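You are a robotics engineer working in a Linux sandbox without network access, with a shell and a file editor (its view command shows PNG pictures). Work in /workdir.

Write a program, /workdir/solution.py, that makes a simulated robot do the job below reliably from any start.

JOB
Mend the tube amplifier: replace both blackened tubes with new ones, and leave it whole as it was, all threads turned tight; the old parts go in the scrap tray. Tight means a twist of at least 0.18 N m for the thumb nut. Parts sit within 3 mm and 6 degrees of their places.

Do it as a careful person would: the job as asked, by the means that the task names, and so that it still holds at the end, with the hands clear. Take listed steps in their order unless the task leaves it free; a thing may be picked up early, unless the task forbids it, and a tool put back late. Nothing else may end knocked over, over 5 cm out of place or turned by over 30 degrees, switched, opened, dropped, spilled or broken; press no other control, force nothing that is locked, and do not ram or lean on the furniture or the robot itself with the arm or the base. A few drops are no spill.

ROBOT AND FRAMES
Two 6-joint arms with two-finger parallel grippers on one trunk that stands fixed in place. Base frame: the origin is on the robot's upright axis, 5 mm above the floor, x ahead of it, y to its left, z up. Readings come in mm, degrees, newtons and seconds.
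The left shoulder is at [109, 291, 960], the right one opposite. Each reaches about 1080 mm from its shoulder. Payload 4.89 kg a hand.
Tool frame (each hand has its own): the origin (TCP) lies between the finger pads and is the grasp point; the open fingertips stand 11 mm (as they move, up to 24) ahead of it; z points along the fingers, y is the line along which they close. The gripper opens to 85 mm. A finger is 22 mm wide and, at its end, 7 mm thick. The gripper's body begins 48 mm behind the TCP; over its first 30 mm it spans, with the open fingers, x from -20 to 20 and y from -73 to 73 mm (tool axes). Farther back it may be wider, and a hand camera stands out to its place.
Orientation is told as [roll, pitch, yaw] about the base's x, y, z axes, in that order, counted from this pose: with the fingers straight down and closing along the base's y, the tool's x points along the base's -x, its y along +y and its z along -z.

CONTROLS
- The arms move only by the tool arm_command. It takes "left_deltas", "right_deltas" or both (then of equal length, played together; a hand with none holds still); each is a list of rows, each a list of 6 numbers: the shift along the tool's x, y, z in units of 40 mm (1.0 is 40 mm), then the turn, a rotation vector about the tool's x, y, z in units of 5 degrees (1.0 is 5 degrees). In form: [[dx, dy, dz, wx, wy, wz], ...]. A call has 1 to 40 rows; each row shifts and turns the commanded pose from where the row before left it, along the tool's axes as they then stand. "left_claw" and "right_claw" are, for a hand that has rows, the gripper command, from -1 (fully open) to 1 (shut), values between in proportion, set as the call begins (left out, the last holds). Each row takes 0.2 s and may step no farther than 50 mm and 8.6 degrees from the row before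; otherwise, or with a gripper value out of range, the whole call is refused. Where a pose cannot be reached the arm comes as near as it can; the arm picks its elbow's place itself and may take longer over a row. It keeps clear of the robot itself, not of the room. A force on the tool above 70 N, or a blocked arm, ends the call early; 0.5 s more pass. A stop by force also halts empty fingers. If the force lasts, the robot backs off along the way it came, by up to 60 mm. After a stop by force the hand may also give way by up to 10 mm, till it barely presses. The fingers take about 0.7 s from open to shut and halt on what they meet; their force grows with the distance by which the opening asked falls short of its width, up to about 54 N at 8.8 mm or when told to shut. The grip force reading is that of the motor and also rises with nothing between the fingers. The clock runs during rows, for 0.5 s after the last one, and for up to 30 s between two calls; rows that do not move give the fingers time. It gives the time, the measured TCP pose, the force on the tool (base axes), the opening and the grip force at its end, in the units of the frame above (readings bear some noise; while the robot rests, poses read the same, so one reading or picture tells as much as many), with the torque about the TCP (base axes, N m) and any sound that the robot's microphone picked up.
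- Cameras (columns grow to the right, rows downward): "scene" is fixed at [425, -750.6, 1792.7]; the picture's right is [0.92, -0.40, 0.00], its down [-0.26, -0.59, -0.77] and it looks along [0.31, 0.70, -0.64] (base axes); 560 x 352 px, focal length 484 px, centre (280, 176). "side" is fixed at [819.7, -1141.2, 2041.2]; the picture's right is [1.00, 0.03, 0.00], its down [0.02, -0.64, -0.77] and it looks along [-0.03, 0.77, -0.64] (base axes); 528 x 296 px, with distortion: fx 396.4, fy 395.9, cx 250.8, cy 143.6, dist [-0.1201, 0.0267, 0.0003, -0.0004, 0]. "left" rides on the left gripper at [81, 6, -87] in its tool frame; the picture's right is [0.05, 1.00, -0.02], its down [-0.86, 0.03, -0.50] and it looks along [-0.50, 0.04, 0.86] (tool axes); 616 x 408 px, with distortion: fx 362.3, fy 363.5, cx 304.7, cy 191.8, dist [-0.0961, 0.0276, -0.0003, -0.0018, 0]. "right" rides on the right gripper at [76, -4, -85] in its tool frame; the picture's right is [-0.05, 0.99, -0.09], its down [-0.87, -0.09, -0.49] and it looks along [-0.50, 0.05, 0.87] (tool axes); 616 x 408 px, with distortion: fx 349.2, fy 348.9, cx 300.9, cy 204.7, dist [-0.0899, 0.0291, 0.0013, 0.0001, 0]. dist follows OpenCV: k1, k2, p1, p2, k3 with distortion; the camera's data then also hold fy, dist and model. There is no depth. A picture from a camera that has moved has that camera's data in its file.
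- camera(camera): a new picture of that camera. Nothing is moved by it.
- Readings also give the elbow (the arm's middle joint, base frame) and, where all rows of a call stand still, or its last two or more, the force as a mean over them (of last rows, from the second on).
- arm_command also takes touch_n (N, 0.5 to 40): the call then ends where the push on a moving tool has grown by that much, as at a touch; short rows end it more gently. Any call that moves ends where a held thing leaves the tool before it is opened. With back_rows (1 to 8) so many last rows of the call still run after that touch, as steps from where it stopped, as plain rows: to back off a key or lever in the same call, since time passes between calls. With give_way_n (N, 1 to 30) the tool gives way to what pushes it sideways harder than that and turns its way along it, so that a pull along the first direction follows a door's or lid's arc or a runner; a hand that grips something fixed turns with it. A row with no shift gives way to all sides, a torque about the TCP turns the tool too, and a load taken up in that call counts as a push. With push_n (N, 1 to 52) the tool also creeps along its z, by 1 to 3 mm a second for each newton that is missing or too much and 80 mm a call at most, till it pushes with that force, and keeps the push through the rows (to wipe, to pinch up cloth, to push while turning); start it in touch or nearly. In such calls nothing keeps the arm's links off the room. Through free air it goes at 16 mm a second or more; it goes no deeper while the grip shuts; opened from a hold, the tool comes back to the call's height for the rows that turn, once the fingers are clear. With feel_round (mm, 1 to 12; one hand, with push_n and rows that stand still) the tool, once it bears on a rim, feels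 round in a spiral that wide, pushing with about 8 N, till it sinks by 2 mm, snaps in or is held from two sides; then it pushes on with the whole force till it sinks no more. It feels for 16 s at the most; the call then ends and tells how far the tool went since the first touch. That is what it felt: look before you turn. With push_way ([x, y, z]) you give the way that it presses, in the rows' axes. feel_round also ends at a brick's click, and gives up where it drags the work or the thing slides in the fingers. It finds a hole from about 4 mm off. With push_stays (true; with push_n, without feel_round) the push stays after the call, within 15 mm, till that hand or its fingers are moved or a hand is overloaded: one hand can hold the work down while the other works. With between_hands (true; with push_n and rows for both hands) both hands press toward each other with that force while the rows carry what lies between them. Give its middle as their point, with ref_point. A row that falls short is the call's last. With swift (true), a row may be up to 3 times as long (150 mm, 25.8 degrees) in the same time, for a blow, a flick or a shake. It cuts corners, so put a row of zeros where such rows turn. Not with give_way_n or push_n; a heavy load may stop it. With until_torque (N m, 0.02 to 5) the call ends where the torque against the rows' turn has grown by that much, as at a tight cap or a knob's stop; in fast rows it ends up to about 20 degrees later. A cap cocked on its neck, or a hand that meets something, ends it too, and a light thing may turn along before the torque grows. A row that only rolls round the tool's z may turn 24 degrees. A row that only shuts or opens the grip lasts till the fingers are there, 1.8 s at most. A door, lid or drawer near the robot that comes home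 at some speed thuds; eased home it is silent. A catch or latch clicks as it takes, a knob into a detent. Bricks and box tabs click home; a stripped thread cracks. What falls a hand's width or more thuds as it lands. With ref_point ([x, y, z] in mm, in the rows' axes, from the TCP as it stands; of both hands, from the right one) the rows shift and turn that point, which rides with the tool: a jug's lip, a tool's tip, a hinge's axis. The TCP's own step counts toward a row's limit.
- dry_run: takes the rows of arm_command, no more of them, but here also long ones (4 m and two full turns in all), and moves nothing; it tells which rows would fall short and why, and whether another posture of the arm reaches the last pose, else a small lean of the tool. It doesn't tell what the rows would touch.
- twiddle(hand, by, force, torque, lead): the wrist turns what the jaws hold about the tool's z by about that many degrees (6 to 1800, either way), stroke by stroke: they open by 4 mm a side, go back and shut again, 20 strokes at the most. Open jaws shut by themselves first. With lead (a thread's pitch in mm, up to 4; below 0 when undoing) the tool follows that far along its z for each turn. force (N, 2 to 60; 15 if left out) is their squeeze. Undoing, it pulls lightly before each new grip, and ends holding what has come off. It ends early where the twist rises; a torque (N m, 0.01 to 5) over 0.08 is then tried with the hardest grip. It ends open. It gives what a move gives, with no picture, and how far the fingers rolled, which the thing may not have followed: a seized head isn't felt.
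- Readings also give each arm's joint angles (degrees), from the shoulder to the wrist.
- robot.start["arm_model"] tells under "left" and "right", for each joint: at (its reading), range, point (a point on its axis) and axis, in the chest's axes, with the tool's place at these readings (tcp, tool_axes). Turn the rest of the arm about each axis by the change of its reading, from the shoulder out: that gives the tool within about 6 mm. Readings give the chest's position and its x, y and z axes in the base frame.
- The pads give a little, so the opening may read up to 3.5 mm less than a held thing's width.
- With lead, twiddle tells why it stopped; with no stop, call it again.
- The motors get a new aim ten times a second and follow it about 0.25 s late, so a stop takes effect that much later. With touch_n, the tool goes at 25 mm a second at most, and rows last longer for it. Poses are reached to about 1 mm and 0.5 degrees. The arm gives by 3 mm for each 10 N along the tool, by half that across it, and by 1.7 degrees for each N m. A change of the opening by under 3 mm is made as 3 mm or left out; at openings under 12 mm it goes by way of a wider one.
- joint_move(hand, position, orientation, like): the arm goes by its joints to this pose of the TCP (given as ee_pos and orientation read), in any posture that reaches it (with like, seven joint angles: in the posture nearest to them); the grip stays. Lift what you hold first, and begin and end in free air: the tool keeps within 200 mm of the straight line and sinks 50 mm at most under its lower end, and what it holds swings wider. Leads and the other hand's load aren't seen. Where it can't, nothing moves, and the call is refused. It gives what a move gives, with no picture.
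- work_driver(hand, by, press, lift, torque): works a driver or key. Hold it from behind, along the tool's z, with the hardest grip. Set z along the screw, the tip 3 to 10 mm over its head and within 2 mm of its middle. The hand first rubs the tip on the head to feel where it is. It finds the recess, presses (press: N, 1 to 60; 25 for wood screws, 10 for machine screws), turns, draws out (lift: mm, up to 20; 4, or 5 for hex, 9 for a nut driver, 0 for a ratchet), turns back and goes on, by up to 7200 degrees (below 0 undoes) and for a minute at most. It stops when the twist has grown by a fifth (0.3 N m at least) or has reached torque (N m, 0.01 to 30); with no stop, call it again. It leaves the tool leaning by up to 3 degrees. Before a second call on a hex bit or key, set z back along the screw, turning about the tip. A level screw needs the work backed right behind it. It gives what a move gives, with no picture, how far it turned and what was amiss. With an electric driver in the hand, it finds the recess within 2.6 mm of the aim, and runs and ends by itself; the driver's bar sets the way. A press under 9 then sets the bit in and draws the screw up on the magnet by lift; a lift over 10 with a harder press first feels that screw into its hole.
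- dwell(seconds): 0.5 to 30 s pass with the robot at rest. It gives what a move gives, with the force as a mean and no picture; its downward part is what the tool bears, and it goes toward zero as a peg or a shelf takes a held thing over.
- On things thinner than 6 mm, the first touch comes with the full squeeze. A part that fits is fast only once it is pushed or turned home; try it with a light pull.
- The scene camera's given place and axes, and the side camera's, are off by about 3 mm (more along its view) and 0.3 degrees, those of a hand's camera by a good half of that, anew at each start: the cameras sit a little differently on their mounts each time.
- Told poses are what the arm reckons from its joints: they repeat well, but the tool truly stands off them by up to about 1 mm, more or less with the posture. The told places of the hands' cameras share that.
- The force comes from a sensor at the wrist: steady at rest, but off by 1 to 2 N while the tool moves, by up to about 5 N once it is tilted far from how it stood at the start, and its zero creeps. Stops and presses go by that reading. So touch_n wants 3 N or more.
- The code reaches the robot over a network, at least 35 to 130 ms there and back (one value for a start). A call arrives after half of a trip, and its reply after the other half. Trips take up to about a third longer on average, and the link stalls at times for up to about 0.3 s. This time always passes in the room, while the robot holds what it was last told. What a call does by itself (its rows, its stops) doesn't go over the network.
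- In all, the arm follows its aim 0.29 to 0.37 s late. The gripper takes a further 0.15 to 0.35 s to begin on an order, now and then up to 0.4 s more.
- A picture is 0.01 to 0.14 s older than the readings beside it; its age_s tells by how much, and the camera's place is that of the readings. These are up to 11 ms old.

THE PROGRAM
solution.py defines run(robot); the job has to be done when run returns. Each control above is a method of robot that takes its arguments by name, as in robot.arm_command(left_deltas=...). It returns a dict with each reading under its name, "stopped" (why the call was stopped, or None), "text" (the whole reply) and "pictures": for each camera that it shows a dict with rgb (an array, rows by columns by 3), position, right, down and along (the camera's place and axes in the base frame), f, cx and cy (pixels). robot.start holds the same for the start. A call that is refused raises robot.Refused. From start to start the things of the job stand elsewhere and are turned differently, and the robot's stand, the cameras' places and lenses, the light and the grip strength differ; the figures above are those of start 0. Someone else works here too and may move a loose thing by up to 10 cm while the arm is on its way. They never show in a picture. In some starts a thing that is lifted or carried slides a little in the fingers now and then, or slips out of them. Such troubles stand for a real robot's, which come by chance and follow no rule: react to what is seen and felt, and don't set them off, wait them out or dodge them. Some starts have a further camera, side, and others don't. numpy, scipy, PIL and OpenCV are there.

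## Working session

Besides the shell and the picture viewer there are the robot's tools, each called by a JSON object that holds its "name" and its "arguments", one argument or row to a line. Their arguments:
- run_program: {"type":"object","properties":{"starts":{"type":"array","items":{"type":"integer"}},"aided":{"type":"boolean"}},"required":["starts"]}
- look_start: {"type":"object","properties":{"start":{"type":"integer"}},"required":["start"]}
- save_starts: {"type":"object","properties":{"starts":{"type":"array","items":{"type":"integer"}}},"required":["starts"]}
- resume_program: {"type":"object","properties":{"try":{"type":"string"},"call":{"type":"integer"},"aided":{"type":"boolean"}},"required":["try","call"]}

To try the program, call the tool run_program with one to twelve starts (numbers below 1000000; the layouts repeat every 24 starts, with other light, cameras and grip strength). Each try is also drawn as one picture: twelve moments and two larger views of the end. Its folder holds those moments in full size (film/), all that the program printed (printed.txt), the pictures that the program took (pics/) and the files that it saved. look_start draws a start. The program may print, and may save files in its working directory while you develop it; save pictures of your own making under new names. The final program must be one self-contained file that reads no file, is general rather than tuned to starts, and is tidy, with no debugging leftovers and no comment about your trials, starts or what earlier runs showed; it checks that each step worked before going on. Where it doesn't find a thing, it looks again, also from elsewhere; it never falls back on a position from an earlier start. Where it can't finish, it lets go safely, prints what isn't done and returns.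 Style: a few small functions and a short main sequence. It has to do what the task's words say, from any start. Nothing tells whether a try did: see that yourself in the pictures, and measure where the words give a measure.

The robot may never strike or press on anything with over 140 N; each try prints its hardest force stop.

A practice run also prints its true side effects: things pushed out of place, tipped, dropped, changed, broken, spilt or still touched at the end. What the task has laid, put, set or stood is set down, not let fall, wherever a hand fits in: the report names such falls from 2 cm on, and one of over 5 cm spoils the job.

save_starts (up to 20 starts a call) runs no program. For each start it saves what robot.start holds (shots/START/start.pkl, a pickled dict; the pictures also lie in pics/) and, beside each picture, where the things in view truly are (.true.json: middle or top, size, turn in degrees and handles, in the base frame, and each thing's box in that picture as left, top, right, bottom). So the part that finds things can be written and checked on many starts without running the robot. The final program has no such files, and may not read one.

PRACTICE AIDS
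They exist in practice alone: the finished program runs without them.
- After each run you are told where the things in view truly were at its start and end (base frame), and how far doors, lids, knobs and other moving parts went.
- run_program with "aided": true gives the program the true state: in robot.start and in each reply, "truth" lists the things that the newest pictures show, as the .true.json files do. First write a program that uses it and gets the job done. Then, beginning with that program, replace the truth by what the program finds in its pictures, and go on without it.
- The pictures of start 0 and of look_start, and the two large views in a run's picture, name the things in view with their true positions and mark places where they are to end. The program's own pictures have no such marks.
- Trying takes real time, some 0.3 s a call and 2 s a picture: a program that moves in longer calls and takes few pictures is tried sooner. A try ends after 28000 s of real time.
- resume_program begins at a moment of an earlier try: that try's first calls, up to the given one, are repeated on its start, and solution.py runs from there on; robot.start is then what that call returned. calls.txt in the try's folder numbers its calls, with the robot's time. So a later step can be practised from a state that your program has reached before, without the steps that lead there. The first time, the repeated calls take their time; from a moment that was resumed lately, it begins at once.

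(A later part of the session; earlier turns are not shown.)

```bash
cd /workdir && cat src/a_geo.py src/b_arm.py src/c_pic.py src/d_hand.py
```

```text
"""Mend the tube amplifier: open it, swap both blackened tubes and close it again.

Lengths are in mm and angles in degrees.  A pose is a 4 x 4 matrix in the base frame.
"""
from contextlib import suppress
from functools import lru_cache
from itertools import product
from operator import itemgetter

import cv2
import numpy as np
from scipy import ndimage
from scipy.optimize import least_squares
from scipy.spatial.transform import Rotation

X, Y, Z = np.eye(3)


class Trouble(Exception):
    """A step did not work out."""


# ---------------------------------------------------------------- geometry

def unit(v):
    return v / np.linalg.norm(v, axis=-1, keepdims=True)


def shift(x=0.0, y=0.0, z=0.0):
    pose = np.eye(4)
    pose[:3, 3] = x, y, z
    return pose


def turn(axis, angle):
    pose = np.eye(4)
    pose[:3, :3] = cv2.Rodrigues(np.radians(angle) * np.asarray(axis, float))[0]
    return pose


def frame(origin, y, z):
    """The pose at origin with this z axis, and its y axis as near to y as can be."""
    z = unit(z)
    x = unit(np.cross(y, z))
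    pose = shift(*origin)
    pose[:3, :3] = np.column_stack([x, np.cross(z, x), z])
    return pose


def level(x, y, z, yaw=0.0):
    return shift(x, y, z) @ turn(Z, yaw)


def inv(pose):
    return np.linalg.inv(pose)


def at(pose, points=(0.0, 0.0, 0.0)):
    """Points of a pose's frame in the base frame; without points, its origin."""
    return np.asarray(points, float) @ pose[:3, :3].T + pose[:3, 3]


def bearing(v):
    return np.degrees(np.arctan2(v[1], v[0]))


def apart(a, b):
    return np.linalg.norm(at(a) - at(b))


def nudged(pose, step):
    """The pose after a shift (step[:3]) and a turn (step[3:6]) along its own axes."""
    return pose @ shift(*step[:3]) @ turn(step[3:6], 1.0)


def step_between(a, b):
    change = inv(a) @ b
    return np.r_[at(change), Rotation.from_matrix(change[:3, :3]).as_rotvec(degrees=True)]


def straight(start, end, stride):
    """Poses from start to end that lie at most stride and 7 degrees apart."""
    step = step_between(start, end)
    count = int(max(np.linalg.norm(step[:3]) / stride, np.linalg.norm(step[3:]) / 7)) + 1
    return [nudged(start, step * (i + 1) / count) for i in range(count)]


def lattice(*ticks):
    return np.array(list(product(*ticks)), float)


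FINGERS_DOWN = turn(Y, 180)

first = itemgetter(0)

# ---------------------------------------------------------------- arm model

ARM_BASE = np.array([60.0, 420.0, 960.0])     # of the left arm; the right one mirrors it
ARM_LENGTH, WRIST_ASIDE, WRIST_LINK, HAND_LENGTH = 815.0, 134.0, 100.0, 242.2
ROLL_LIMIT = 171.0
MIRROR = {"left": np.eye(4), "right": np.diag([1.0, -1.0, 1.0, 1.0])}


def posture_of(side, pose):
    """A tool pose as (swing of the arm, wrist's reach, wrist's height, pitch, side lean, roll)."""
    pose = MIRROR[side] @ pose @ MIRROR[side]
    wrist = at(pose, [0, 0, -HAND_LENGTH]) - ARM_BASE
    swing = bearing(wrist) + np.degrees(np.arcsin(min(1.0, WRIST_ASIDE / np.hypot(*wrist[:2]))))
    back = turn(Z, -swing)
    local, wrist = back @ pose, at(back, wrist)
    pitch, lean = np.arctan2(local[0, 2], -local[2, 2]), np.arcsin(np.clip(local[1, 2], -1, 1))
    roll = np.arctan2(-local[1, 0], local[1, 1])
    return np.array([swing, wrist[0] - WRIST_LINK * np.cos(pitch), wrist[2] - WRIST_LINK * np.sin(pitch),
                     *np.degrees([pitch, lean, roll])])


def wrist_of(posture):
    swing, reach, height, pitch = posture[:4]
    return level(*ARM_BASE, swing) @ shift(reach, -WRIST_ASIDE, height) @ turn(Y, -pitch)


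def pose_of(side, posture):
    hand = wrist_of(posture) @ shift(WRIST_LINK) @ turn(X, posture[4]) @ turn(Z, posture[5])
    return MIRROR[side] @ hand @ FINGERS_DOWN @ shift(z=HAND_LENGTH) @ MIRROR[side]


def reaches(side, pose):
    swing, reach, height, pitch, lean, roll = posture_of(side, pose)
    return (250 < np.hypot(reach, height) < ARM_LENGTH and -50 < pitch < 66 and abs(lean) < 62
            and abs(roll) < ROLL_LIMIT)


def fingertip(width):
    """How far the fingertips stand ahead of the TCP at this opening."""
    return np.sqrt(57.5 ** 2 - (width / 2 - 5.5) ** 2) - 33.2


def beads(start, end, radius, count):
    """A row of balls (x, y, z, radius)."""
    return np.linspace([*start, radius], [*end, radius], count)


def placed(pose, balls):
    return np.column_stack([at(pose, balls[:, :3]), balls[:, 3]])


PALM = np.vstack([beads((0, 0, -105), (0, 0, -262), 43, 7), beads((50, 0, -120), (88, 0, -104), 25, 3),
                  beads((0, -45, -75), (0, 45, -75), 21, 6)])


@lru_cache(maxsize=None)
def finger_balls(width):
    """Balls that fill the fingers and their links at this opening, in the tool frame."""
    tip, pad, rows = fingertip(width), width / 2, []
    for x, y in product((-1, 0, 1), (-1, 1)):
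        rows += [beads((7.8 * x, y * (pad + 3.4), tip - 3), (7.8 * x, y * (pad + 3.4), tip - 35), 3.4, 7),
                 beads((5 * x, y * (pad + 9), tip - 9), (5 * x, y * (pad + 10.5), tip - 38), 3.7, 6),
                 beads((6 * x, y * (pad + 12), tip - 45), (6 * x, y * (pad + 19), tip - 48), 7.5, 2),
                 beads((12 * x, y * (pad + 8), tip - 45), (12 * x, y * 14, -75), 7.5, 4),
                 beads((6 * x, y * (pad + 25), tip - 51), (3 * x, y * 62, -76), 8, 4)]
    return np.vstack(rows)


def arm_balls(side, posture):
    """Balls round the wrist and the end of the forearm, with a margin, in the base frame."""
    wrist = wrist_of(posture)
    links = np.vstack([beads((0, 0, 0), (100, 0, 0), 62, 4), beads((0, 0, 0), (0, 135, 0), 63, 5)])
    slope = np.degrees(np.arctan2(posture[2], posture[1])
                       - np.arccos(min(1.0, np.hypot(*posture[1:3]) / ARM_LENGTH)))
    forearm = wrist @ turn(Y, posture[3] - slope)
    return placed(MIRROR[side], np.vstack([placed(wrist, links),
                                           placed(forearm, beads((25, 127, 0), (-245, 127, 0), 61, 9))]))


def block(pose, low, high, radius=0.0):
    """A solid: the box between two corners in a pose's frame, grown by a radius."""
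    low, high = np.array(low, float), np.array(high, float)
    return inv(pose @ shift(*(low + high) / 2)), (high - low) / 2, radius


def gaps(points, solids):
    """How far each point lies from the nearest solid."""
    intos, halves, radii = map(np.array, zip(*solids))
    beyond = np.abs(points @ intos[:, :3, :3].transpose(0, 2, 1) + intos[:, None, :3, 3]) - halves[:, None]
    outside = np.linalg.norm(np.maximum(beyond, 0), axis=2) + np.minimum(beyond.max(axis=2), 0)
    return (outside - radii[:, None]).min(axis=0)


def clearance(balls, solids):
    return (gaps(balls[:, :3], solids) - balls[:, 3]).min()


# ---------------------------------------------------------------- pictures

class Picture:
    """A camera's picture with the geometry to measure in it."""

    def __init__(self, shot):
        self.rgb = cv2.GaussianBlur(np.asarray(shot["rgb"], np.float32), (0, 0), 0.7)
        self.pose = frame(shot["position"], np.array(shot["down"]), np.array(shot["along"]))
        self.focal, self.centre = np.array([shot["f"], shot.get("fy", shot["f"])]), [shot["cx"], shot["cy"]]
        self.dist = shot.get("dist", np.zeros(5))

    def pixels(self, points):
        local = at(inv(self.pose), points)
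        depth = np.maximum(local[..., 2], 1.0)
        x, y = local[..., 0] / depth, local[..., 1] / depth
        k1, k2, p1, p2, k3 = self.dist
        r2 = np.minimum(x * x + y * y, 2.0)
        radial = 1 + r2 * (k1 + r2 * (k2 + r2 * k3)) + np.clip(2 * (p1 * y + p2 * x), -0.1, 0.1)
        return np.stack([x * radial + p2 * r2, y * radial + p1 * r2], axis=-1) * self.focal + self.centre

    def pitch(self, point):
        """The size of a pixel at a point."""
        return np.linalg.norm(point - at(self.pose)) / self.focal[0]

    def sample(self, pixels):
        """The colours at these pixels; NaN where nothing is seen."""
        places = [pixels[..., 1], pixels[..., 0]]
        return np.stack([ndimage.map_coordinates(self.rgb[..., c], places, order=1, cval=np.nan)
                         for c in range(3)], axis=-1)

    def colours(self, points):
        return self.sample(self.pixels(points))

    def plan(self, centre, span, cell):
        """The points of a level square grid round centre, and the colours seen at them."""
        ticks = np.arange(-round(span / cell), round(span / cell) + 1) * cell
        grid = np.stack(np.meshgrid(ticks, ticks, [0.0], indexing="ij"), axis=-1)[:, :, 0] + centre
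        return grid, self.colours(grid)

    def blot(self, balls):
        """Leave out what these balls cover."""
        for ball, pixel in zip(balls, self.pixels(balls[:, :3])):
            if np.abs(pixel).max() < 2000:
                radius = int((ball[3] + 1.5) / self.pitch(ball[:3]))
                cv2.circle(self.rgb, pixel.astype(int).tolist(), radius, [np.nan] * 3, -1)


def triangulate(pictures, sightings):
    """The point where the lines of sight meet; sightings holds a point on each of them."""
    eyes = np.array([at(picture.pose) for picture in pictures])
    across = [np.eye(3) - np.outer(ray, ray) for ray in unit(sightings - eyes)]
    return np.linalg.solve(sum(across), sum(a @ eye for a, eye in zip(across, eyes)))


def darkness(rgb):
    return -np.log(np.clip(rgb.mean(axis=-1), 60, 170))


def blueness(rgb):
    return np.log((rgb[..., 2] + 15) / (rgb[..., :2].mean(axis=-1) + 15))


def redness(rgb):
    return np.log((rgb[..., 0] + 20) / (rgb[..., 1] + 20))


def blur(values, sigma):
    """A Gaussian mean that leaves out NaN."""
    known = np.isfinite(values)
    total, weight = (cv2.GaussianBlur(a.astype(np.float32), (0, 0), sigma) for a in (np.nan_to_num(values), known))
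    return np.where(known, total / np.maximum(weight, 1e-6), np.nan)


def spots(picture, centre, span, radius, feature, count):
    """The places at centre's height where a patch of this radius stands out most by a feature."""
    grid, rgb = picture.plan(centre, span, radius / 6)
    excess = np.nan_to_num(blur(feature(rgb), 3.2) - blur(feature(rgb), 7.0))
    peaks = (excess == ndimage.maximum_filter(excess, 11)) & (excess > 0.03)
    return grid[peaks][np.argsort(-excess[peaks])[:count]]


def contrast(picture, values, bodies, margin):
    """How clearly the silhouette of some convex bodies stands out in a picture's values from a margin round it."""
    outlines = [picture.pixels(body) for body in bodies]
    rim, corners = int(margin / picture.pitch(bodies[0][0])) + 2, np.vstack(outlines)
    low, high = np.clip([corners.min(axis=0) - rim - 1, corners.max(axis=0) + rim + 2], 0, values.shape[::-1]).astype(int)
    share = min(1.0, np.prod(high - low) / np.prod(np.ptp(corners, axis=0) + 2 * rim))
    if share < 0.3:
        return 0.0
    values = values[low[1]:high[1], low[0]:high[0]]
    inside = np.zeros(values.shape, np.uint8)
    for outline in outlines:
        cv2.fillConvexPoly(inside, cv2.convexHull(((outline - low) * 16).astype(np.int32)), 1, shift=4)
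    around = cv2.dilate(inside, np.ones((2 * rim + 1,) * 2, np.uint8)) - inside
    means, spreads = np.transpose([np.ravel(cv2.meanStdDev(values, mask=mask)) for mask in (inside, around)])
    return share * around.any() * max(0.0, means[0] - means[1]) / np.sqrt(spreads @ spreads + 0.02)


def climb(merit, pose, stride, angle):
    """Improve a level pose by ever smaller shifts and turns: (merit, pose)."""
    best, steps = merit(pose), np.diag([stride] * 3 + [angle] * 3)[[0, 1, 5]]
    for size in (1, 0.5, 0.25, 0.12):
        before = None
        while best != before:
            before = best
            for step in np.vstack([steps, -steps]) * size:
                best, pose = max((best, pose), (merit(nudged(pose, step)), nudged(pose, step)), key=first)
    return best, pose


# ---------------------------------------------------------------- outlines

# An outline is an array of short strokes (n x 2 points) that lie along a thing's edges.

def line(start, end, count):
    points = np.linspace(start, end, count + 1)
    return np.stack([points[:-1], points[1:]], axis=1)


def circle(radius, z=0.0, y=0.0, count=24):
    angles, radius = line(0, 2 * np.pi, count), radius / np.cos(np.pi / count)
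    return np.stack([radius * np.cos(angles), radius * np.sin(angles) + y, np.full_like(angles, z)], axis=-1)


def rectangle(width, length, corner=4.0):
    x, y = width / 2, length / 2
    half = np.vstack([line((x, corner - y, 0), (x, y - corner, 0), int(length / 6)),
                      line((corner - x, y, 0), (x - corner, y, 0), int(width / 3))])
    return np.vstack([half, -half])


def near_half(eye, rim):
    return rim[unit(rim.mean(axis=1)[:, :2]) @ eye[:2] > 0.15 * np.hypot(*eye[:2])]


def flanks(eye, radius, low, high, count, y=0.0):
    """The sides of an upright cylinder as seen from a point."""
    x = radius * min(0.9, radius / np.hypot(eye[0], eye[1] - y))
    side = line((x, np.sqrt(radius ** 2 - x ** 2), low), (x, np.sqrt(radius ** 2 - x ** 2), high), count)
    return at(level(0, y, 0, bearing(eye - y * Y)), np.vstack([side, side * [1, -1, 1]]))


def sweep(picture, outline_from, pose, span, turns=(0,)):
    """The level shift (up to span) and the turn that lay an outline best on a picture's edges: (merit, pose).

    outline_from(eye) gives the outline in its own frame as it is seen from a point.
    """
    eye, centre = at(picture.pose), at(pose)
    cell = max(picture.pitch(centre), span / 130)
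    poses = [shift(*centre) @ turn(Z, angle) @ shift(*-centre) @ pose for angle in turns]
    rays = [at(p, outline_from(at(inv(p), eye))) - eye for p in poses]
    flats = [(eye - centre + ray * (centre - eye)[2] / ray[..., 2:])[..., :2] / cell for ray in rays]
    rim, reach = min(400, int(np.abs(np.vstack(flats)).max()) + 1), int(span / cell)
    slopes = np.gradient(np.sqrt(picture.plan(centre, (rim + reach) * cell, cell)[1]), axis=(0, 1))
    edges = np.array([np.linalg.norm(slopes[1] * np.cos(a) - slopes[0] * np.sin(a), axis=-1)
                      for a in np.radians(range(0, 180, 15))], np.float32)
    edges = ndimage.gaussian_filter(np.sqrt(np.minimum(np.nan_to_num(edges), 1.2)), (0, 0.8, 0.8))
    edges -= 0.7 * edges.mean(axis=0)
    found = []
    for turned, flat in zip(poses, flats):
        ways = np.round(bearing((flat[:, 1] - flat[:, 0]).T) / 15).astype(int) % 12
        cells = np.clip(np.round(flat.mean(axis=1)).astype(int) + rim, 0, 2 * rim)
        merit = sum(edges[way, i:i + 2 * reach + 1, j:j + 2 * reach + 1] for way, (i, j) in zip(ways, cells))
        best = np.array(np.unravel_index(merit.argmax(), merit.shape))
        found.append((merit.max() / len(flat), shift(*(best - reach) * cell) @ turned))
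    return max(found, key=first)


def nearest_edges(picture, outline, reach):
    """For each stroke the best edge within reach: its pixel, its normal and a weight, NaN where it is not in view."""
    ends = picture.pixels(outline)
    middles, normals = ends.mean(axis=1), unit((ends[:, 1] - ends[:, 0])[:, ::-1] * [1, -1] + 1e-9)
    span = max(2.5, reach / picture.pitch(outline.mean(axis=(0, 1))))
    offsets = np.arange(-int(4 * span) - 4, int(4 * span) + 5) / 4
    light = picture.sample(middles[:, None] + offsets[:, None] * normals[:, None]) ** 2
    tones = light / (light.mean(axis=1, keepdims=True) + 100) ** 0.75 / 4
    strength = ndimage.gaussian_filter1d(np.linalg.norm(tones[:, 8:] - tones[:, :-8], axis=-1), 1.5, axis=1)
    peaks = (strength[:, 1:-1] > strength[:, :-2]) & (strength[:, 1:-1] >= strength[:, 2:])
    merit = peaks * np.sqrt(strength[:, 1:-1]) * np.exp(-0.7 * (offsets[5:-5] / span) ** 2)
    pixels = middles + offsets[5:-5][merit.argmax(axis=1), None] * normals
    return pixels, normals, np.clip((merit.max(axis=1) - 0.45) / 0.7, 0, 1)


def fit(pictures, outline_from, pose, give, reaches=(2.5, 2.0, 1.2, 0.8), in_view=0.7):
    """Fit a pose to the edges in the pictures: (share of the outline that lies on edges, pose).

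    give tells how far the pose may be off along and about each of its axes, in_view how much of it should show.
    """
    start, values = pose, np.zeros(6)
    for reach in reaches:
        outlines = [outline_from(at(inv(pose), at(picture.pose))) for picture in pictures]
        pixels, normals, weights = map(np.concatenate, zip(*(
            nearest_edges(picture, at(pose, outline), reach) for picture, outline in zip(pictures, outlines))))

        def misses(v):
            drawn = [picture.pixels(at(nudged(start, v * give), outline.mean(axis=1)))
                     for picture, outline in zip(pictures, outlines)]
            return ((np.vstack(drawn) - pixels) * normals).sum(axis=1)

        values = least_squares(lambda v: np.r_[misses(v) * np.nan_to_num(weights), np.tile(v, 16) / 2], values,
                               loss="cauchy", f_scale=reach).x
        pose = nudged(start, values * give)
    hits = (np.abs(misses(values)) < 1.3) * np.nan_to_num(weights)
    return hits.sum() / max(np.isfinite(weights).sum(), in_view * len(weights)), pose


# ---------------------------------------------------------------- one hand

STILL = np.zeros(6)
OPEN = 85.0
REST = level(470, 400, 1150) @ FINGERS_DOWN
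SIGHT = np.array([-0.40, 0.0, 0.92])      # the camera's line of sight past the fingers
OPEN_PADS = np.vstack([line(*edge) * [1, k, 1] for k in (-1, 1) for edge in (
    ((-10.8, 42.65, -20), (-10.8, 42.65, 4), 10), ((-6, 42.65, 10.8), (6, 42.65, 10.8), 10),
    ((11, 43, 7.7), (11, 48, 7.7), 8), ((11, 49.15, 1), (11, 49.15, 6.5), 5))])


class Hand:
    """One arm with its gripper and camera, its latest readings and the part that it holds."""

    def __init__(self, robot, side):
        self.robot, self.side, self.base = robot, side, at(MIRROR[side], ARM_BASE)
        self.part, self.taken_from, self.hold = None, None, None      # hold is the tool's pose in the frame of the part
        self.read(robot.start)
        picture = Picture(robot.start["pictures"][side])
        self.told_mount = inv(self.pose) @ picture.pose
        self.mount, self.mount_share = self.told_mount, 0.6
        self.calibrate(picture)

    def read(self, reply):
        side = self.side
        roll, pitch, yaw = reply[side + "_orientation"]
        self.pose = level(*reply[side + "_ee_pos"], yaw) @ turn(Y, pitch) @ turn(X, roll) @ FINGERS_DOWN
        self.force = np.array(reply[side + "_wrist_force"])
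        self.width, self.stopped = reply[side + "_width"], reply["stopped"] or ""

    def call(self, control, **arguments):
        try:
            self.read(control(**arguments))
        except self.robot.Refused as refusal:
            raise Trouble(refusal) from refusal

    def play(self, steps, width=None, **feeling):
        """Run steps (mm and degrees along the tool's axes). A stop that was not felt for is trouble."""
        rows = (np.reshape(steps, (-1, 6)) / [40, 40, 40, 5, 5, 5]).tolist()
        claw = {} if width is None else {self.side + "_claw": float(np.clip(1 - 2 * width / OPEN, -1, 1))}
        for start in range(0, len(rows), 40):
            self.call(self.robot.arm_command, **{self.side + "_deltas": rows[start:start + 40]}, **claw, **feeling)
            if self.stopped and not feeling:
                raise Trouble(self.stopped)
            if self.stopped:
                break

    def grip(self, width):
        self.play([STILL], width)

    def follow(self, poses, **options):
        self.play([step_between(a, b) for a, b in zip([self.pose, *poses], poses)] + [STILL], **options)

    def move(self, goal, stride=30.0, **options):
        """Go straight to a pose, by at most stride a row."""
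        self.follow([self.eased(pose) for pose in straight(self.pose, goal, stride)], **options)

    def settle(self, goal):
        """Go to a pose and take out what is left between the tool and it."""
        for _ in range(3):
            if np.abs(step_between(self.pose, self.eased(goal))).max() > 0.35:
                self.move(goal, 15)

    def rise(self, height, stride=20.0, **feeling):
        self.move(shift(z=height) @ self.pose, stride, **feeling)

    def lower(self, goal, beyond):
        """Go down to a pose, and on by up to beyond, till something is touched: the height left over the pose."""
        near = shift(z=min(5, self.over(goal))) @ goal
        self.follow([self.eased(pose) for pose in straight(self.pose, near, 5) + straight(near, shift(z=-beyond) @ goal, 1.5)],
                    touch_n=4)
        return self.over(goal)

    def over(self, pose):
        return self.pose[2, 3] - pose[2, 3]

    def press(self, force, **feeling):
        self.play([STILL] * 10, push_n=force, push_way=(-self.pose[2, :3]).tolist(), **feeling)

    def relax(self, idle):
        """Back off till the upward force reads as it does when idle."""
        for _ in range(6):
            if self.force[2] > idle + 3:
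                self.rise((self.force[2] - idle) * 0.3, 4)

    def is_anchored(self):
        """Whether what is held stands a light pull; if not, it is lifted a little."""
        self.rise(6, 0.8, touch_n=5)
        return bool(self.stopped)

    def spin(self, angle, pace=23.0, pitch=0.0, **feeling):
        """Roll clockwise about the fingers, by pace a row, along a thread of this pitch."""
        count = int(np.ceil(abs(angle) / pace))
        self.play([np.array([0, 0, pitch / 360, 0, 0, 1]) * angle / count] * count, **feeling)

    def roll(self):
        """How far the wrist stands clockwise from the middle of its range."""
        return -MIRROR[self.side][1, 1] * posture_of(self.side, self.pose)[5]

    def eased(self, pose, pivot=20 * Z, most=45):
        """The pose, leaned away from the arm's base about a point of the tool as little as it takes to reach it."""
        axis = unit(np.cross(at(pose, pivot) - self.base, Z)) @ pose[:3, :3]
        leaned = (pose @ shift(*pivot) @ turn(axis, angle) @ shift(*-pivot) for angle in range(most))
        return next((option for option in leaned if reaches(self.side, option)), pose)

    def balls(self, pose, width):
        load = [placed(inv(self.hold), self.part.balls)] if self.part else []
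        return np.vstack([placed(pose, np.vstack([PALM, finger_balls(width), *load])),
                          arm_balls(self.side, posture_of(self.side, pose))])

    def comfort(self, pose, width, solids):
        """How well the hand can come down to a pose among the solids: 0 at best, minus infinity if it cannot."""
        if not reaches(self.side, self.eased(pose, most=5)):
            return -np.inf
        balls, gap = self.balls(pose, width), np.inf
        for height in (0, 12, 24):
            gap = min(gap, clearance(placed(shift(z=height), balls), solids))
            if gap < -0.5:
                return -np.inf
        strain = ((posture_of(self.side, pose)[3:] / (60, 58, 180)) ** 4).sum()
        return -10 / (gap + 0.7) - 5 * (not reaches(self.side, pose)) - strain

    def route(self, goal, lifts):
        """Poses that lead to the goal, with the wrist raised by lifts after the start and before the end."""
        start, end = posture_of(self.side, self.pose), posture_of(self.side, goal)
        stops, poses = [start, start.copy(), end.copy(), end], []
        for stop, lift in zip(stops[1:3], lifts):
            stop[2] += lift
            stop[1] = min(stop[1], np.sqrt(ARM_LENGTH ** 2 - stop[2] ** 2))
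        for a, b in zip(stops, stops[1:]):
            probes = [pose_of(self.side, posture) for posture in np.linspace(a, b, 6)]
            steps = 5 * np.array([step_between(p, q) for p, q in zip(probes, probes[1:])])
            count = max(np.linalg.norm(steps[:, :3], axis=1).max() / 36, np.linalg.norm(steps[:, 3:], axis=1).max() / 8)
            poses += [pose_of(self.side, posture) for posture in np.linspace(a, b, int(count + 0.999) + 1)[1:]]
        return poses or [goal]

    def travel(self, goal, solids, width=None):
        """Go to a pose by the lowest route that keeps clear of the solids."""
        span = max(self.width, width or 0)
        ends = [(pose, clearance(self.balls(pose, span), solids) - 2) for pose in (self.pose, goal)]
        for lifts in sorted(product((0, 30, 70, 120, 180, 260), repeat=2), key=sum):
            poses = self.route(goal, lifts)
            halves = [nudged(a, step_between(a, b) / 2) for a, b in zip([self.pose, *poses], poses)]
            if all(clearance(self.balls(pose, span), solids) > min(18, *(gap + apart(pose, end) / 20 for end, gap in ends))
                   for pose in halves + poses):
                return self.follow(poses, width=width)
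        raise Trouble("there is no clear way for the %s hand" % self.side)

    def calibrate(self, picture):
        """Find how the camera truly sits on the hand from the open fingers in its picture."""
        picture.pose = self.told_mount
        for depth in (-3, 0, 3):
            pose = sweep(picture, lambda eye: OPEN_PADS, shift(z=depth), 7)[1]
            share, pose = fit([picture], lambda eye: OPEN_PADS, pose, (9, 9, 9, 0, 0, 0.3), (1.5, 1.0, 0.7))
            if share > self.mount_share:
                self.mount, self.mount_share = inv(pose) @ self.told_mount, share

    def look(self):
        picture = Picture(self.robot.camera(camera=self.side)["pictures"][self.side])
        self.pose = picture.pose @ inv(self.told_mount)
        if self.width > OPEN - 0.5 and self.mount_share < 0.9:
            self.calibrate(picture)
        picture.pose = self.pose @ self.mount
        picture.blot(placed(self.pose, finger_balls(self.width)))
        return picture
```

```bash
cd /workdir && cat src/e_parts.py
```

```text
# ---------------------------------------------------------------- the things of the job

# Measures are nominal: each is multiplied by the scale that is measured between the nuts.
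# Heights are counted from the deck of the chassis.
STUD_Y, SOCKET_Y = 60.2, 26.0
MAT, SOCKET_TOP, SHOULDER, BAR_TOP, CAGE_TOP, STUD_TOP = -50.3, 11.7, 89.5, 99.0, 104.7, 114.7
PITCH, TIGHT = 1.0, 0.26      # the nuts' thread in mm, and the twist in N m to which they are turned


class Thing:
    """Something with a flat top; its frame has its origin in the middle of that top."""

    turns = range(-90, 90, 2)      # the turns that a search tries
    give = (4, 4, 8, 3, 3, 4)      # how far a fit may move it
    least_share = 0.6              # how much of its outline must be seen
    levels = (MAT,)                # the heights on which it can come to lie
    fitted, seen_by, decoys, mishaps = False, None, (), 0

    def __init__(self, scale, pose=None, seat=None):
        self.scale, self.pose, self.seat = scale, pose, seat
        self.size = np.multiply(self.SIZE, scale)
        points = lattice(*(np.linspace(-length / 2 + 3, length / 2 - 3, int(length / 26) + 2) for length in self.size))
        self.balls = np.column_stack([points - self.size / 2 * Z, np.full(len(points), 4)])

    def outline(self, eye):
        return self.edges(eye / self.scale) * self.scale

    def solids(self):
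        return [block(self.pose, self.size * [-0.5, -0.5, -1], self.size * [0.5, 0.5, 0])]

    def restings(self, point, yaw):
        """The poses in which it can rest on a point."""
        return [level(*point + self.size * Z, yaw)]

    def refit(self, picture, pose, span, turns=(0,), give=None):
        return fit([picture], self.outline, sweep(picture, self.outline, pose, span, turns)[1], give or self.give)

    def search(self, picture, near, span):
        """The best match within span of a point, at its height or a mat's thickness lower: (share, pose)."""
        yaw = 0 if self.pose is None else bearing(self.pose[:, 0])
        return max((self.refit(picture, pose, span, self.turns)
                    for drop in (0, 9) for pose in self.restings(near - drop * Z, yaw)), key=first)


class Stand(Thing):
    name, SIZE = "tube stand", (45.0, 107.0, 13.0)

    def edges(self, eye):
        return np.vstack([rectangle(*self.SIZE[:2]), circle(10, y=-29), circle(10, y=29)])


class Tray(Thing):
    name, SIZE = "scrap tray", (1.0, 1.0, 32.0)

    def solids(self):
        x, y, height = self.size * [0.5, 0.5, 1]
        return [block(self.pose @ turn(Z, angle), (*low, -height), (x, y, 0))
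                for angle in (0, 180) for low in ((x - 4, -y), (-x, y - 4))]

    def search(self, picture, near, span):
        """The rectangle that is blue at the height of both its rim and its foot; its size is measured too."""
        for spot in spots(picture, near + 31 * Z, span, 75, blueness, 2):
            (grid, rim), (_, foot) = (picture.plan(spot - drop * Z, 130, 1.0) for drop in (0, 25))
            blue, radii = np.minimum(blueness(rim), blueness(foot)), np.linalg.norm(grid - spot, axis=2)
            inner, outer = (np.percentile(np.nan_to_num(blue[zone]), 80) for zone in (radii < 50, abs(radii - 110) < 10))
            patches = ndimage.label(ndimage.binary_opening(blue > 0.35 * inner + 0.65 * outer))[0]
            patch = np.isin(patches, patches[radii < 50]) & (patches > 0)
            if patch.sum() > 4000 and np.isfinite(blue[ndimage.binary_dilation(patch, iterations=3)]).all():
                hull = cv2.convexHull(grid[patch][:, :2].astype(np.float32))
                centre, sides, yaw = cv2.minAreaRect(hull)
                if 90 < min(sides) and max(sides) < 160 and cv2.contourArea(hull) > 0.88 * np.prod(sides):
                    self.size[:2] = sides
                    return 1.0, level(*centre, spot[2], yaw)
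        return 0.0, None

    def contains(self, part):
        return np.all(np.abs(at(inv(self.pose) @ part.pose, part.balls[:, :3])) < self.size * [0.5, 0.5, 1])


class Chassis(Thing):
    """Its frame has its origin on the deck between the sockets, and y toward the transformers."""

    name, SIZE = "chassis", (134.6, 174.0, -MAT)
    turns, give, least_share = range(-25, 26), (4, 4, 0.5, 0, 0, 3), 0.5
    cover = ()      # the solids that hide parts of it

    def solids(self):
        boxes = [((-80, -87, MAT), (68, 164, 0), 0), ((-58, 97, 0), (58, 156, 53), 0)]
        for y in (-STUD_Y, STUD_Y):
            boxes += [((0, y, 0), (0, y, SHOULDER - 3), 5), ((0, y, 0), (0, y, STUD_TOP - 2), 3)]
        return [block(self.pose, *(np.multiply(measure, self.scale) for measure in box)) for box in boxes]

    def edges(self, eye):
        edges = [rectangle(134.6, 250.8) + (0, 38.4, -2.5)]
        for k in (-1, 1):
            edges += [rectangle(28, 56.4) + (31.1 * k, 127, 52.2), flanks(eye, 5, 15, SHOULDER - 2, 10, STUD_Y * k),
                      flanks(eye, 2.9, SHOULDER + 2, STUD_TOP - 2, 14, STUD_Y * k),
                      circle(17, SOCKET_TOP, SOCKET_Y * k), circle(4.2, SOCKET_TOP, SOCKET_Y * k, 12)]
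        edges = np.vstack(edges)
        rays = edges[:, 0] + np.arange(8, 130, 6)[:, None, None] * unit(eye - edges[:, 0])
        free = gaps(at(self.pose, rays.reshape(-1, 3) * self.scale), [*self.solids(), *self.cover])
        return edges[free.reshape(len(rays), -1).min(axis=0) > 0]


class Part(Thing):
    """A part of the amplifier that slips over the two studs; seat is its pose in the chassis' frame."""

    slack = 12.0                   # how much wider than the part the fingers open
    play = (1, 8, 4, 8, 1, 1.5)    # how far it may lie off in the fingers
    wobble = (3, 3, 1, 0, 0, 3)    # how far a close look may move it
    spins = (0,)                   # the turns about its z that leave it the same
    perch = 12.0                   # how far over the expected height it may be let go
    parked_yaws = (-90, 90, -45, 45, 0)
    slant_cost = 0.1               # the merit lost for each degree by which the hand leans
    low = True                     # whether the fingertips come down to what it lies on

    def edges(self, eye):
        return np.vstack([rectangle(*self.SIZE[:2]), *(circle(3.6, y=y, count=20) for y in (-STUD_Y, STUD_Y))])

    def laid(self, point, yaw):
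        """The pose in which it is put down on a point."""
        return self.restings(point, yaw)[0]

    def examine(self, picture, span):
        """Its fit in a close picture: (share, pose)."""
        return self.refit(picture, self.pose, span, range(-8, 9, 2), self.wobble)

    def hold(self, slant=0, yaw=90):
        """The tool's pose in the part's frame."""
        depth = min(self.size[2] - 1.5, 20) - 10 * np.sin(np.radians(abs(slant)))
        return level(0, 0, -depth, yaw) @ turn(Y, slant) @ FINGERS_DOWN @ shift(z=-fingertip(self.size[0]))

    def holds(self, pose):
        """The ways to take it from a pose: (merit, that pose as the hold sees it, hold)."""
        return [(-abs(slant) * self.slant_cost, pose @ turn(Z, spin), self.hold(slant, yaw))
                for spin, slant, yaw in product(self.spins, (0, -15, 15, -28, 28), (-90, 90))]

    def loosen(self, hand):
        hand.rise(self.travel, 5, touch_n=9)
        if hand.stopped:
            raise Trouble("the %s does not come free" % self.name)

    def fasten(self, hand, goal):
        self.enter(hand, goal)
        if abs(hand.over(goal)) > 3:
            raise Trouble("the %s does not go down on the studs" % self.name)

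    def enter(self, hand, goal, force=0):
        """Lower it to its seat, feel for the way in if it stops on a rim, and press it home with a force."""
        above = shift(z=self.entry + 5) @ goal
        if hand.lower(above, 0) > 3:
            raise Trouble("something is in the way of the %s" % self.name)
        hand.settle(above)
        idle = hand.force[2]
        if hand.lower(goal, 4) > self.entry / 2:
            hand.press(10, feel_round=4)
        if hand.over(goal) < self.entry / 2 and force:
            hand.press(force)
        hand.relax(idle)


class Cage(Part):
    name, SIZE = "cage", (54.4, 157.2, CAGE_TOP)
    travel, entry = 130, 12        # over its seat: the height that clears all, and that at which it meets the studs
    parking, levels, low = (-20, 440, MAT), (MAT, 9), False


class Bar(Part):
    name, SIZE = "retainer bar", (21.4, 140.0, BAR_TOP - SHOULDER)
    travel, entry = 45, 26
    parking, levels = (-20, 250, MAT), (MAT, 0, 55, SHOULDER + 9, STUD_TOP)

    @property
    def low(self):
        return not self.fitted


class Nut(Part):
    """A disc on a short hub. One that lies hub up is turned over in two moves, by way of standing on its rim."""

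    name, SIZE, DISC = "thumb nut", (25.2, 25.2, 12.6), 8.7
    turns, spins, parked_yaws = range(0, 360, 15), range(0, 180, 30), range(-180, 180, 30)
    play, least_share = (1, 8, 2, 4, 0, 0), 0.62
    travel, entry, slant_cost = 30, 10, 0.5
    parking, levels = (-70, 310, MAT), (MAT, 0, CAGE_TOP + 9)

    def edges(self, eye):
        if eye[2] > -self.DISC / 2:
            face, back, middle = 0, -self.DISC, [circle(3.2, count=16)]
        else:
            face, back, middle = -self.DISC, 0, [circle(radius, -self.SIZE[2], count=16) for radius in (3.2, 6.5)]
        return np.vstack([circle(12.6, face, count=36), near_half(eye, circle(12.6, back)), *middle])

    def restings(self, point, yaw):
        return [level(*point + height * self.scale * Z, yaw) @ turn(Y, -angle) @ shift(z=self.DISC / 2 * self.scale)
                for angle, height in ((0, self.SIZE[2] - self.DISC / 2), (90, 12.4), (180, self.DISC / 2))]

    def laid(self, point, yaw):
        return self.restings(point, yaw)[1 if self.pose[2, 2] < -0.7 else 0]

    def examine(self, picture, span):
        flipped = self.pose @ shift(z=-self.size[2]) @ turn(Y, 180)
        share, pose = self.refit(picture, flipped, span, give=self.wobble)
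        return max(super().examine(picture, span), (0 if self.fitted else share - 0.05, pose), key=first)

    def holds(self, pose):
        if pose[2, 2] > 0.7:
            return super().holds(pose)
        flipped = pose[2, 2] < -0.7
        by_corner = (shift(z=-self.DISC / 2 * self.scale) @ turn(X, 180 * flipped) @ turn(Y, 52) @ FINGERS_DOWN
                     @ shift(7.5, 0, 1.5 - fingertip(self.size[0])))
        return [(-5, pose @ turn(Z, spin), by_corner) for spin in (self.turns if flipped else [bearing(pose[2])])]

    def loosen(self, hand):
        for _ in range(15):
            hand.grip(self.size[0] + 9)
            hand.spin(160 - hand.roll())
            hand.grip(self.size[0] - 5)
            hand.spin(-320, pitch=PITCH)
            if not hand.is_anchored():
                return super().loosen(hand)
        raise Trouble("the thumb nut does not come off")

    def fasten(self, hand, goal):
        goal = goal @ inv(hand.hold) @ turn(Z, hand.roll() + 160) @ hand.hold
        hand.spin(-160 - hand.roll())
        hand.settle(shift(z=self.entry + 5) @ goal)
        idle = hand.force[2]
        hand.lower(shift(z=self.entry) @ goal, 8)
        hand.spin(320, 8, push_n=6)
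        hand.relax(idle)
        if not hand.is_anchored():
            raise Trouble("the thumb nut does not take the thread")
        for stroke in range(11):
            hand.grip(self.size[0] + 9)
            hand.spin(-160 - hand.roll())
            hand.grip(self.size[0] - 3)
            hand.spin(320, 23 if stroke < 6 else 8, PITCH, until_torque=0.1)
            if hand.stopped:
                break
        hand.grip(self.size[0] + 9)
        hand.call(hand.robot.twiddle, hand=hand.side, by=720, force=30, torque=TIGHT, lead=PITCH)
        if "torque" not in hand.stopped or hand.over(goal) > 4:
            raise Trouble("the thumb nut does not come tight on the cage")


class Tube(Part):
    """A tube's frame has its origin in the middle of its base, and z toward the glass top."""

    SIZE = (28.8, 28.8, 87.8)
    BASE, GRIP, DOME, TOP = 10.2, 40.0, 53.5, 65.3
    turns, spins = range(0, 360, 4), range(0, 360, 10)
    give, wobble, play = (5, 5, 5, 7, 7, 0), (3, 3, 3, 4, 4, 0), (4, 1, 8, 2, 12, 0)
    slack, travel, entry = 8.0, 95, 12
    parking, parked_yaws, levels = (-30, -380, MAT), range(-180, 180, 30), (MAT, 3)

    def __init__(self, scale, pose=None, seat=None):
        super().__init__(scale, pose, seat)
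        self.balls = np.vstack([beads(-2 * Z, 51 * Z, 15, 6), beads(-18 * Z, -14 * Z, 5, 2)]) * scale

    def edges(self, eye):
        rims = np.vstack([circle(15.2, z) for z in (-self.BASE, self.BASE - 0.3)])
        squash = np.array([1, 1, (self.TOP - self.DOME) / 14.4])
        dome = at(frame(0 * Z, np.cross(Z, eye), (eye - self.DOME * Z) / squash), circle(14.4)) * squash
        return np.vstack([flanks(eye, 15.4, -9, 9, 10), flanks(eye, 14.4, 14, 52, 14), flanks(eye, 3.7, -21, -18, 2),
                          near_half(eye, rims), dome[dome[:, :, 2].min(axis=1) > 0] + self.DOME * Z])

    def solids(self):
        return [block(self.pose, -6 * Z * self.scale, 51 * Z * self.scale, 15.4 * self.scale)]

    def restings(self, point, yaw):
        return [level(*point + 15 * self.scale * Z, yaw) @ turn(Y, -90), level(*point + 22.5 * self.scale * Z, yaw)]

    @property
    def low(self):
        return self.pose[2, 2] < 0.7

    def examine(self, picture, span):
        share, pose = super().examine(picture, span)
        return share, self.pose if self.fitted else pose

    def hold(self, slant, height=GRIP, roll=0, sink=12.8):
        """The tool at a slant to the axis, with its lowest corner by sink under the axis of a lying tube."""
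        a, r = np.radians([slant, abs(roll)])
        bite = ((sink * self.scale - 22 * np.sin(r)) / np.cos(r) - 9.5 * abs(np.cos(a))) / np.sin(a)
        return (shift(z=height * self.scale) @ turn(Y, slant) @ FINGERS_DOWN @ turn(Z, 180 * (slant < 90))
                @ shift(z=bite - fingertip(self.size[0])))

    def holds(self, pose):
        if pose[2, 2] > 0.7:
            return [(-abs(slant - 40) / 20, pose @ turn(Z, spin), self.hold(slant))
                    for slant, spin in product((40, 50, 30, 60, 15), self.spins)]
        upward = pose @ turn(Z, bearing(pose[2]))
        pinches = [(roll, 12.8) for roll in range(-30, 31, 10)] + [(0, 6), (-10, 9), (10, 9)]
        return [(-abs(abs(slant - 89) - 35) / 20 - (roll / 11) ** 2 - abs(height - self.GRIP) / 10 - (12.8 - sink),
                 upward @ turn(Z, roll), self.hold(slant, height, roll, sink)) for height, slant, (roll, sink)
                in product((self.GRIP, 25, 0), (35, 45, 55, 65, 75, 89, 91, 105, 120, 135, 145), pinches)]

    def loosen(self, hand):
        """A brisk pull frees the tube before the chassis can follow it."""
        idle = hand.force[2]
        hand.grip(0)
        hand.rise(70, 80, swift=True)
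        if hand.force[2] < idle - 8:
            hand.rise(-70, 5)
            raise Trouble("the tube does not leave its socket")

    def fasten(self, hand, goal):
        for force in (35, 50):
            self.enter(hand, goal, force)
            if hand.is_anchored():
                return
        raise Trouble("the tube does not go into its socket")


class OldTube(Tube):
    name, least_share, perch = "blackened tube", 0.45, 30

    def solids(self):
        return super().solids() if self.fitted else []


class NewTube(Tube):
    name = "new tube"

    def search(self, picture, near, span):
        """Its red base shows where to look; it may lie or stand."""
        found = [(0.0, None)]
        for spot in spots(picture, near + 11 * Z, span, 17, redness, 6):
            ray = (at(picture.pose) - spot) / (at(picture.pose) - spot)[2]
            for share, pose in (self.refit(picture, level(*spot) @ turn(Y, -90), 7, self.turns),
                                self.refit(picture, level(*spot + 11 * ray), 18)):
                facing = pose @ turn(Z, bearing(at(inv(pose), at(picture.pose))))
                base, glass = (np.median(redness(picture.colours(at(facing, lattice([13], [-7, 0, 7], heights)))))
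                               for heights in ((-5, 0, 5), (35, 42, 49)))
                found.append((share * (base - glass > 0.25), pose))
        return max(found, key=first)
```

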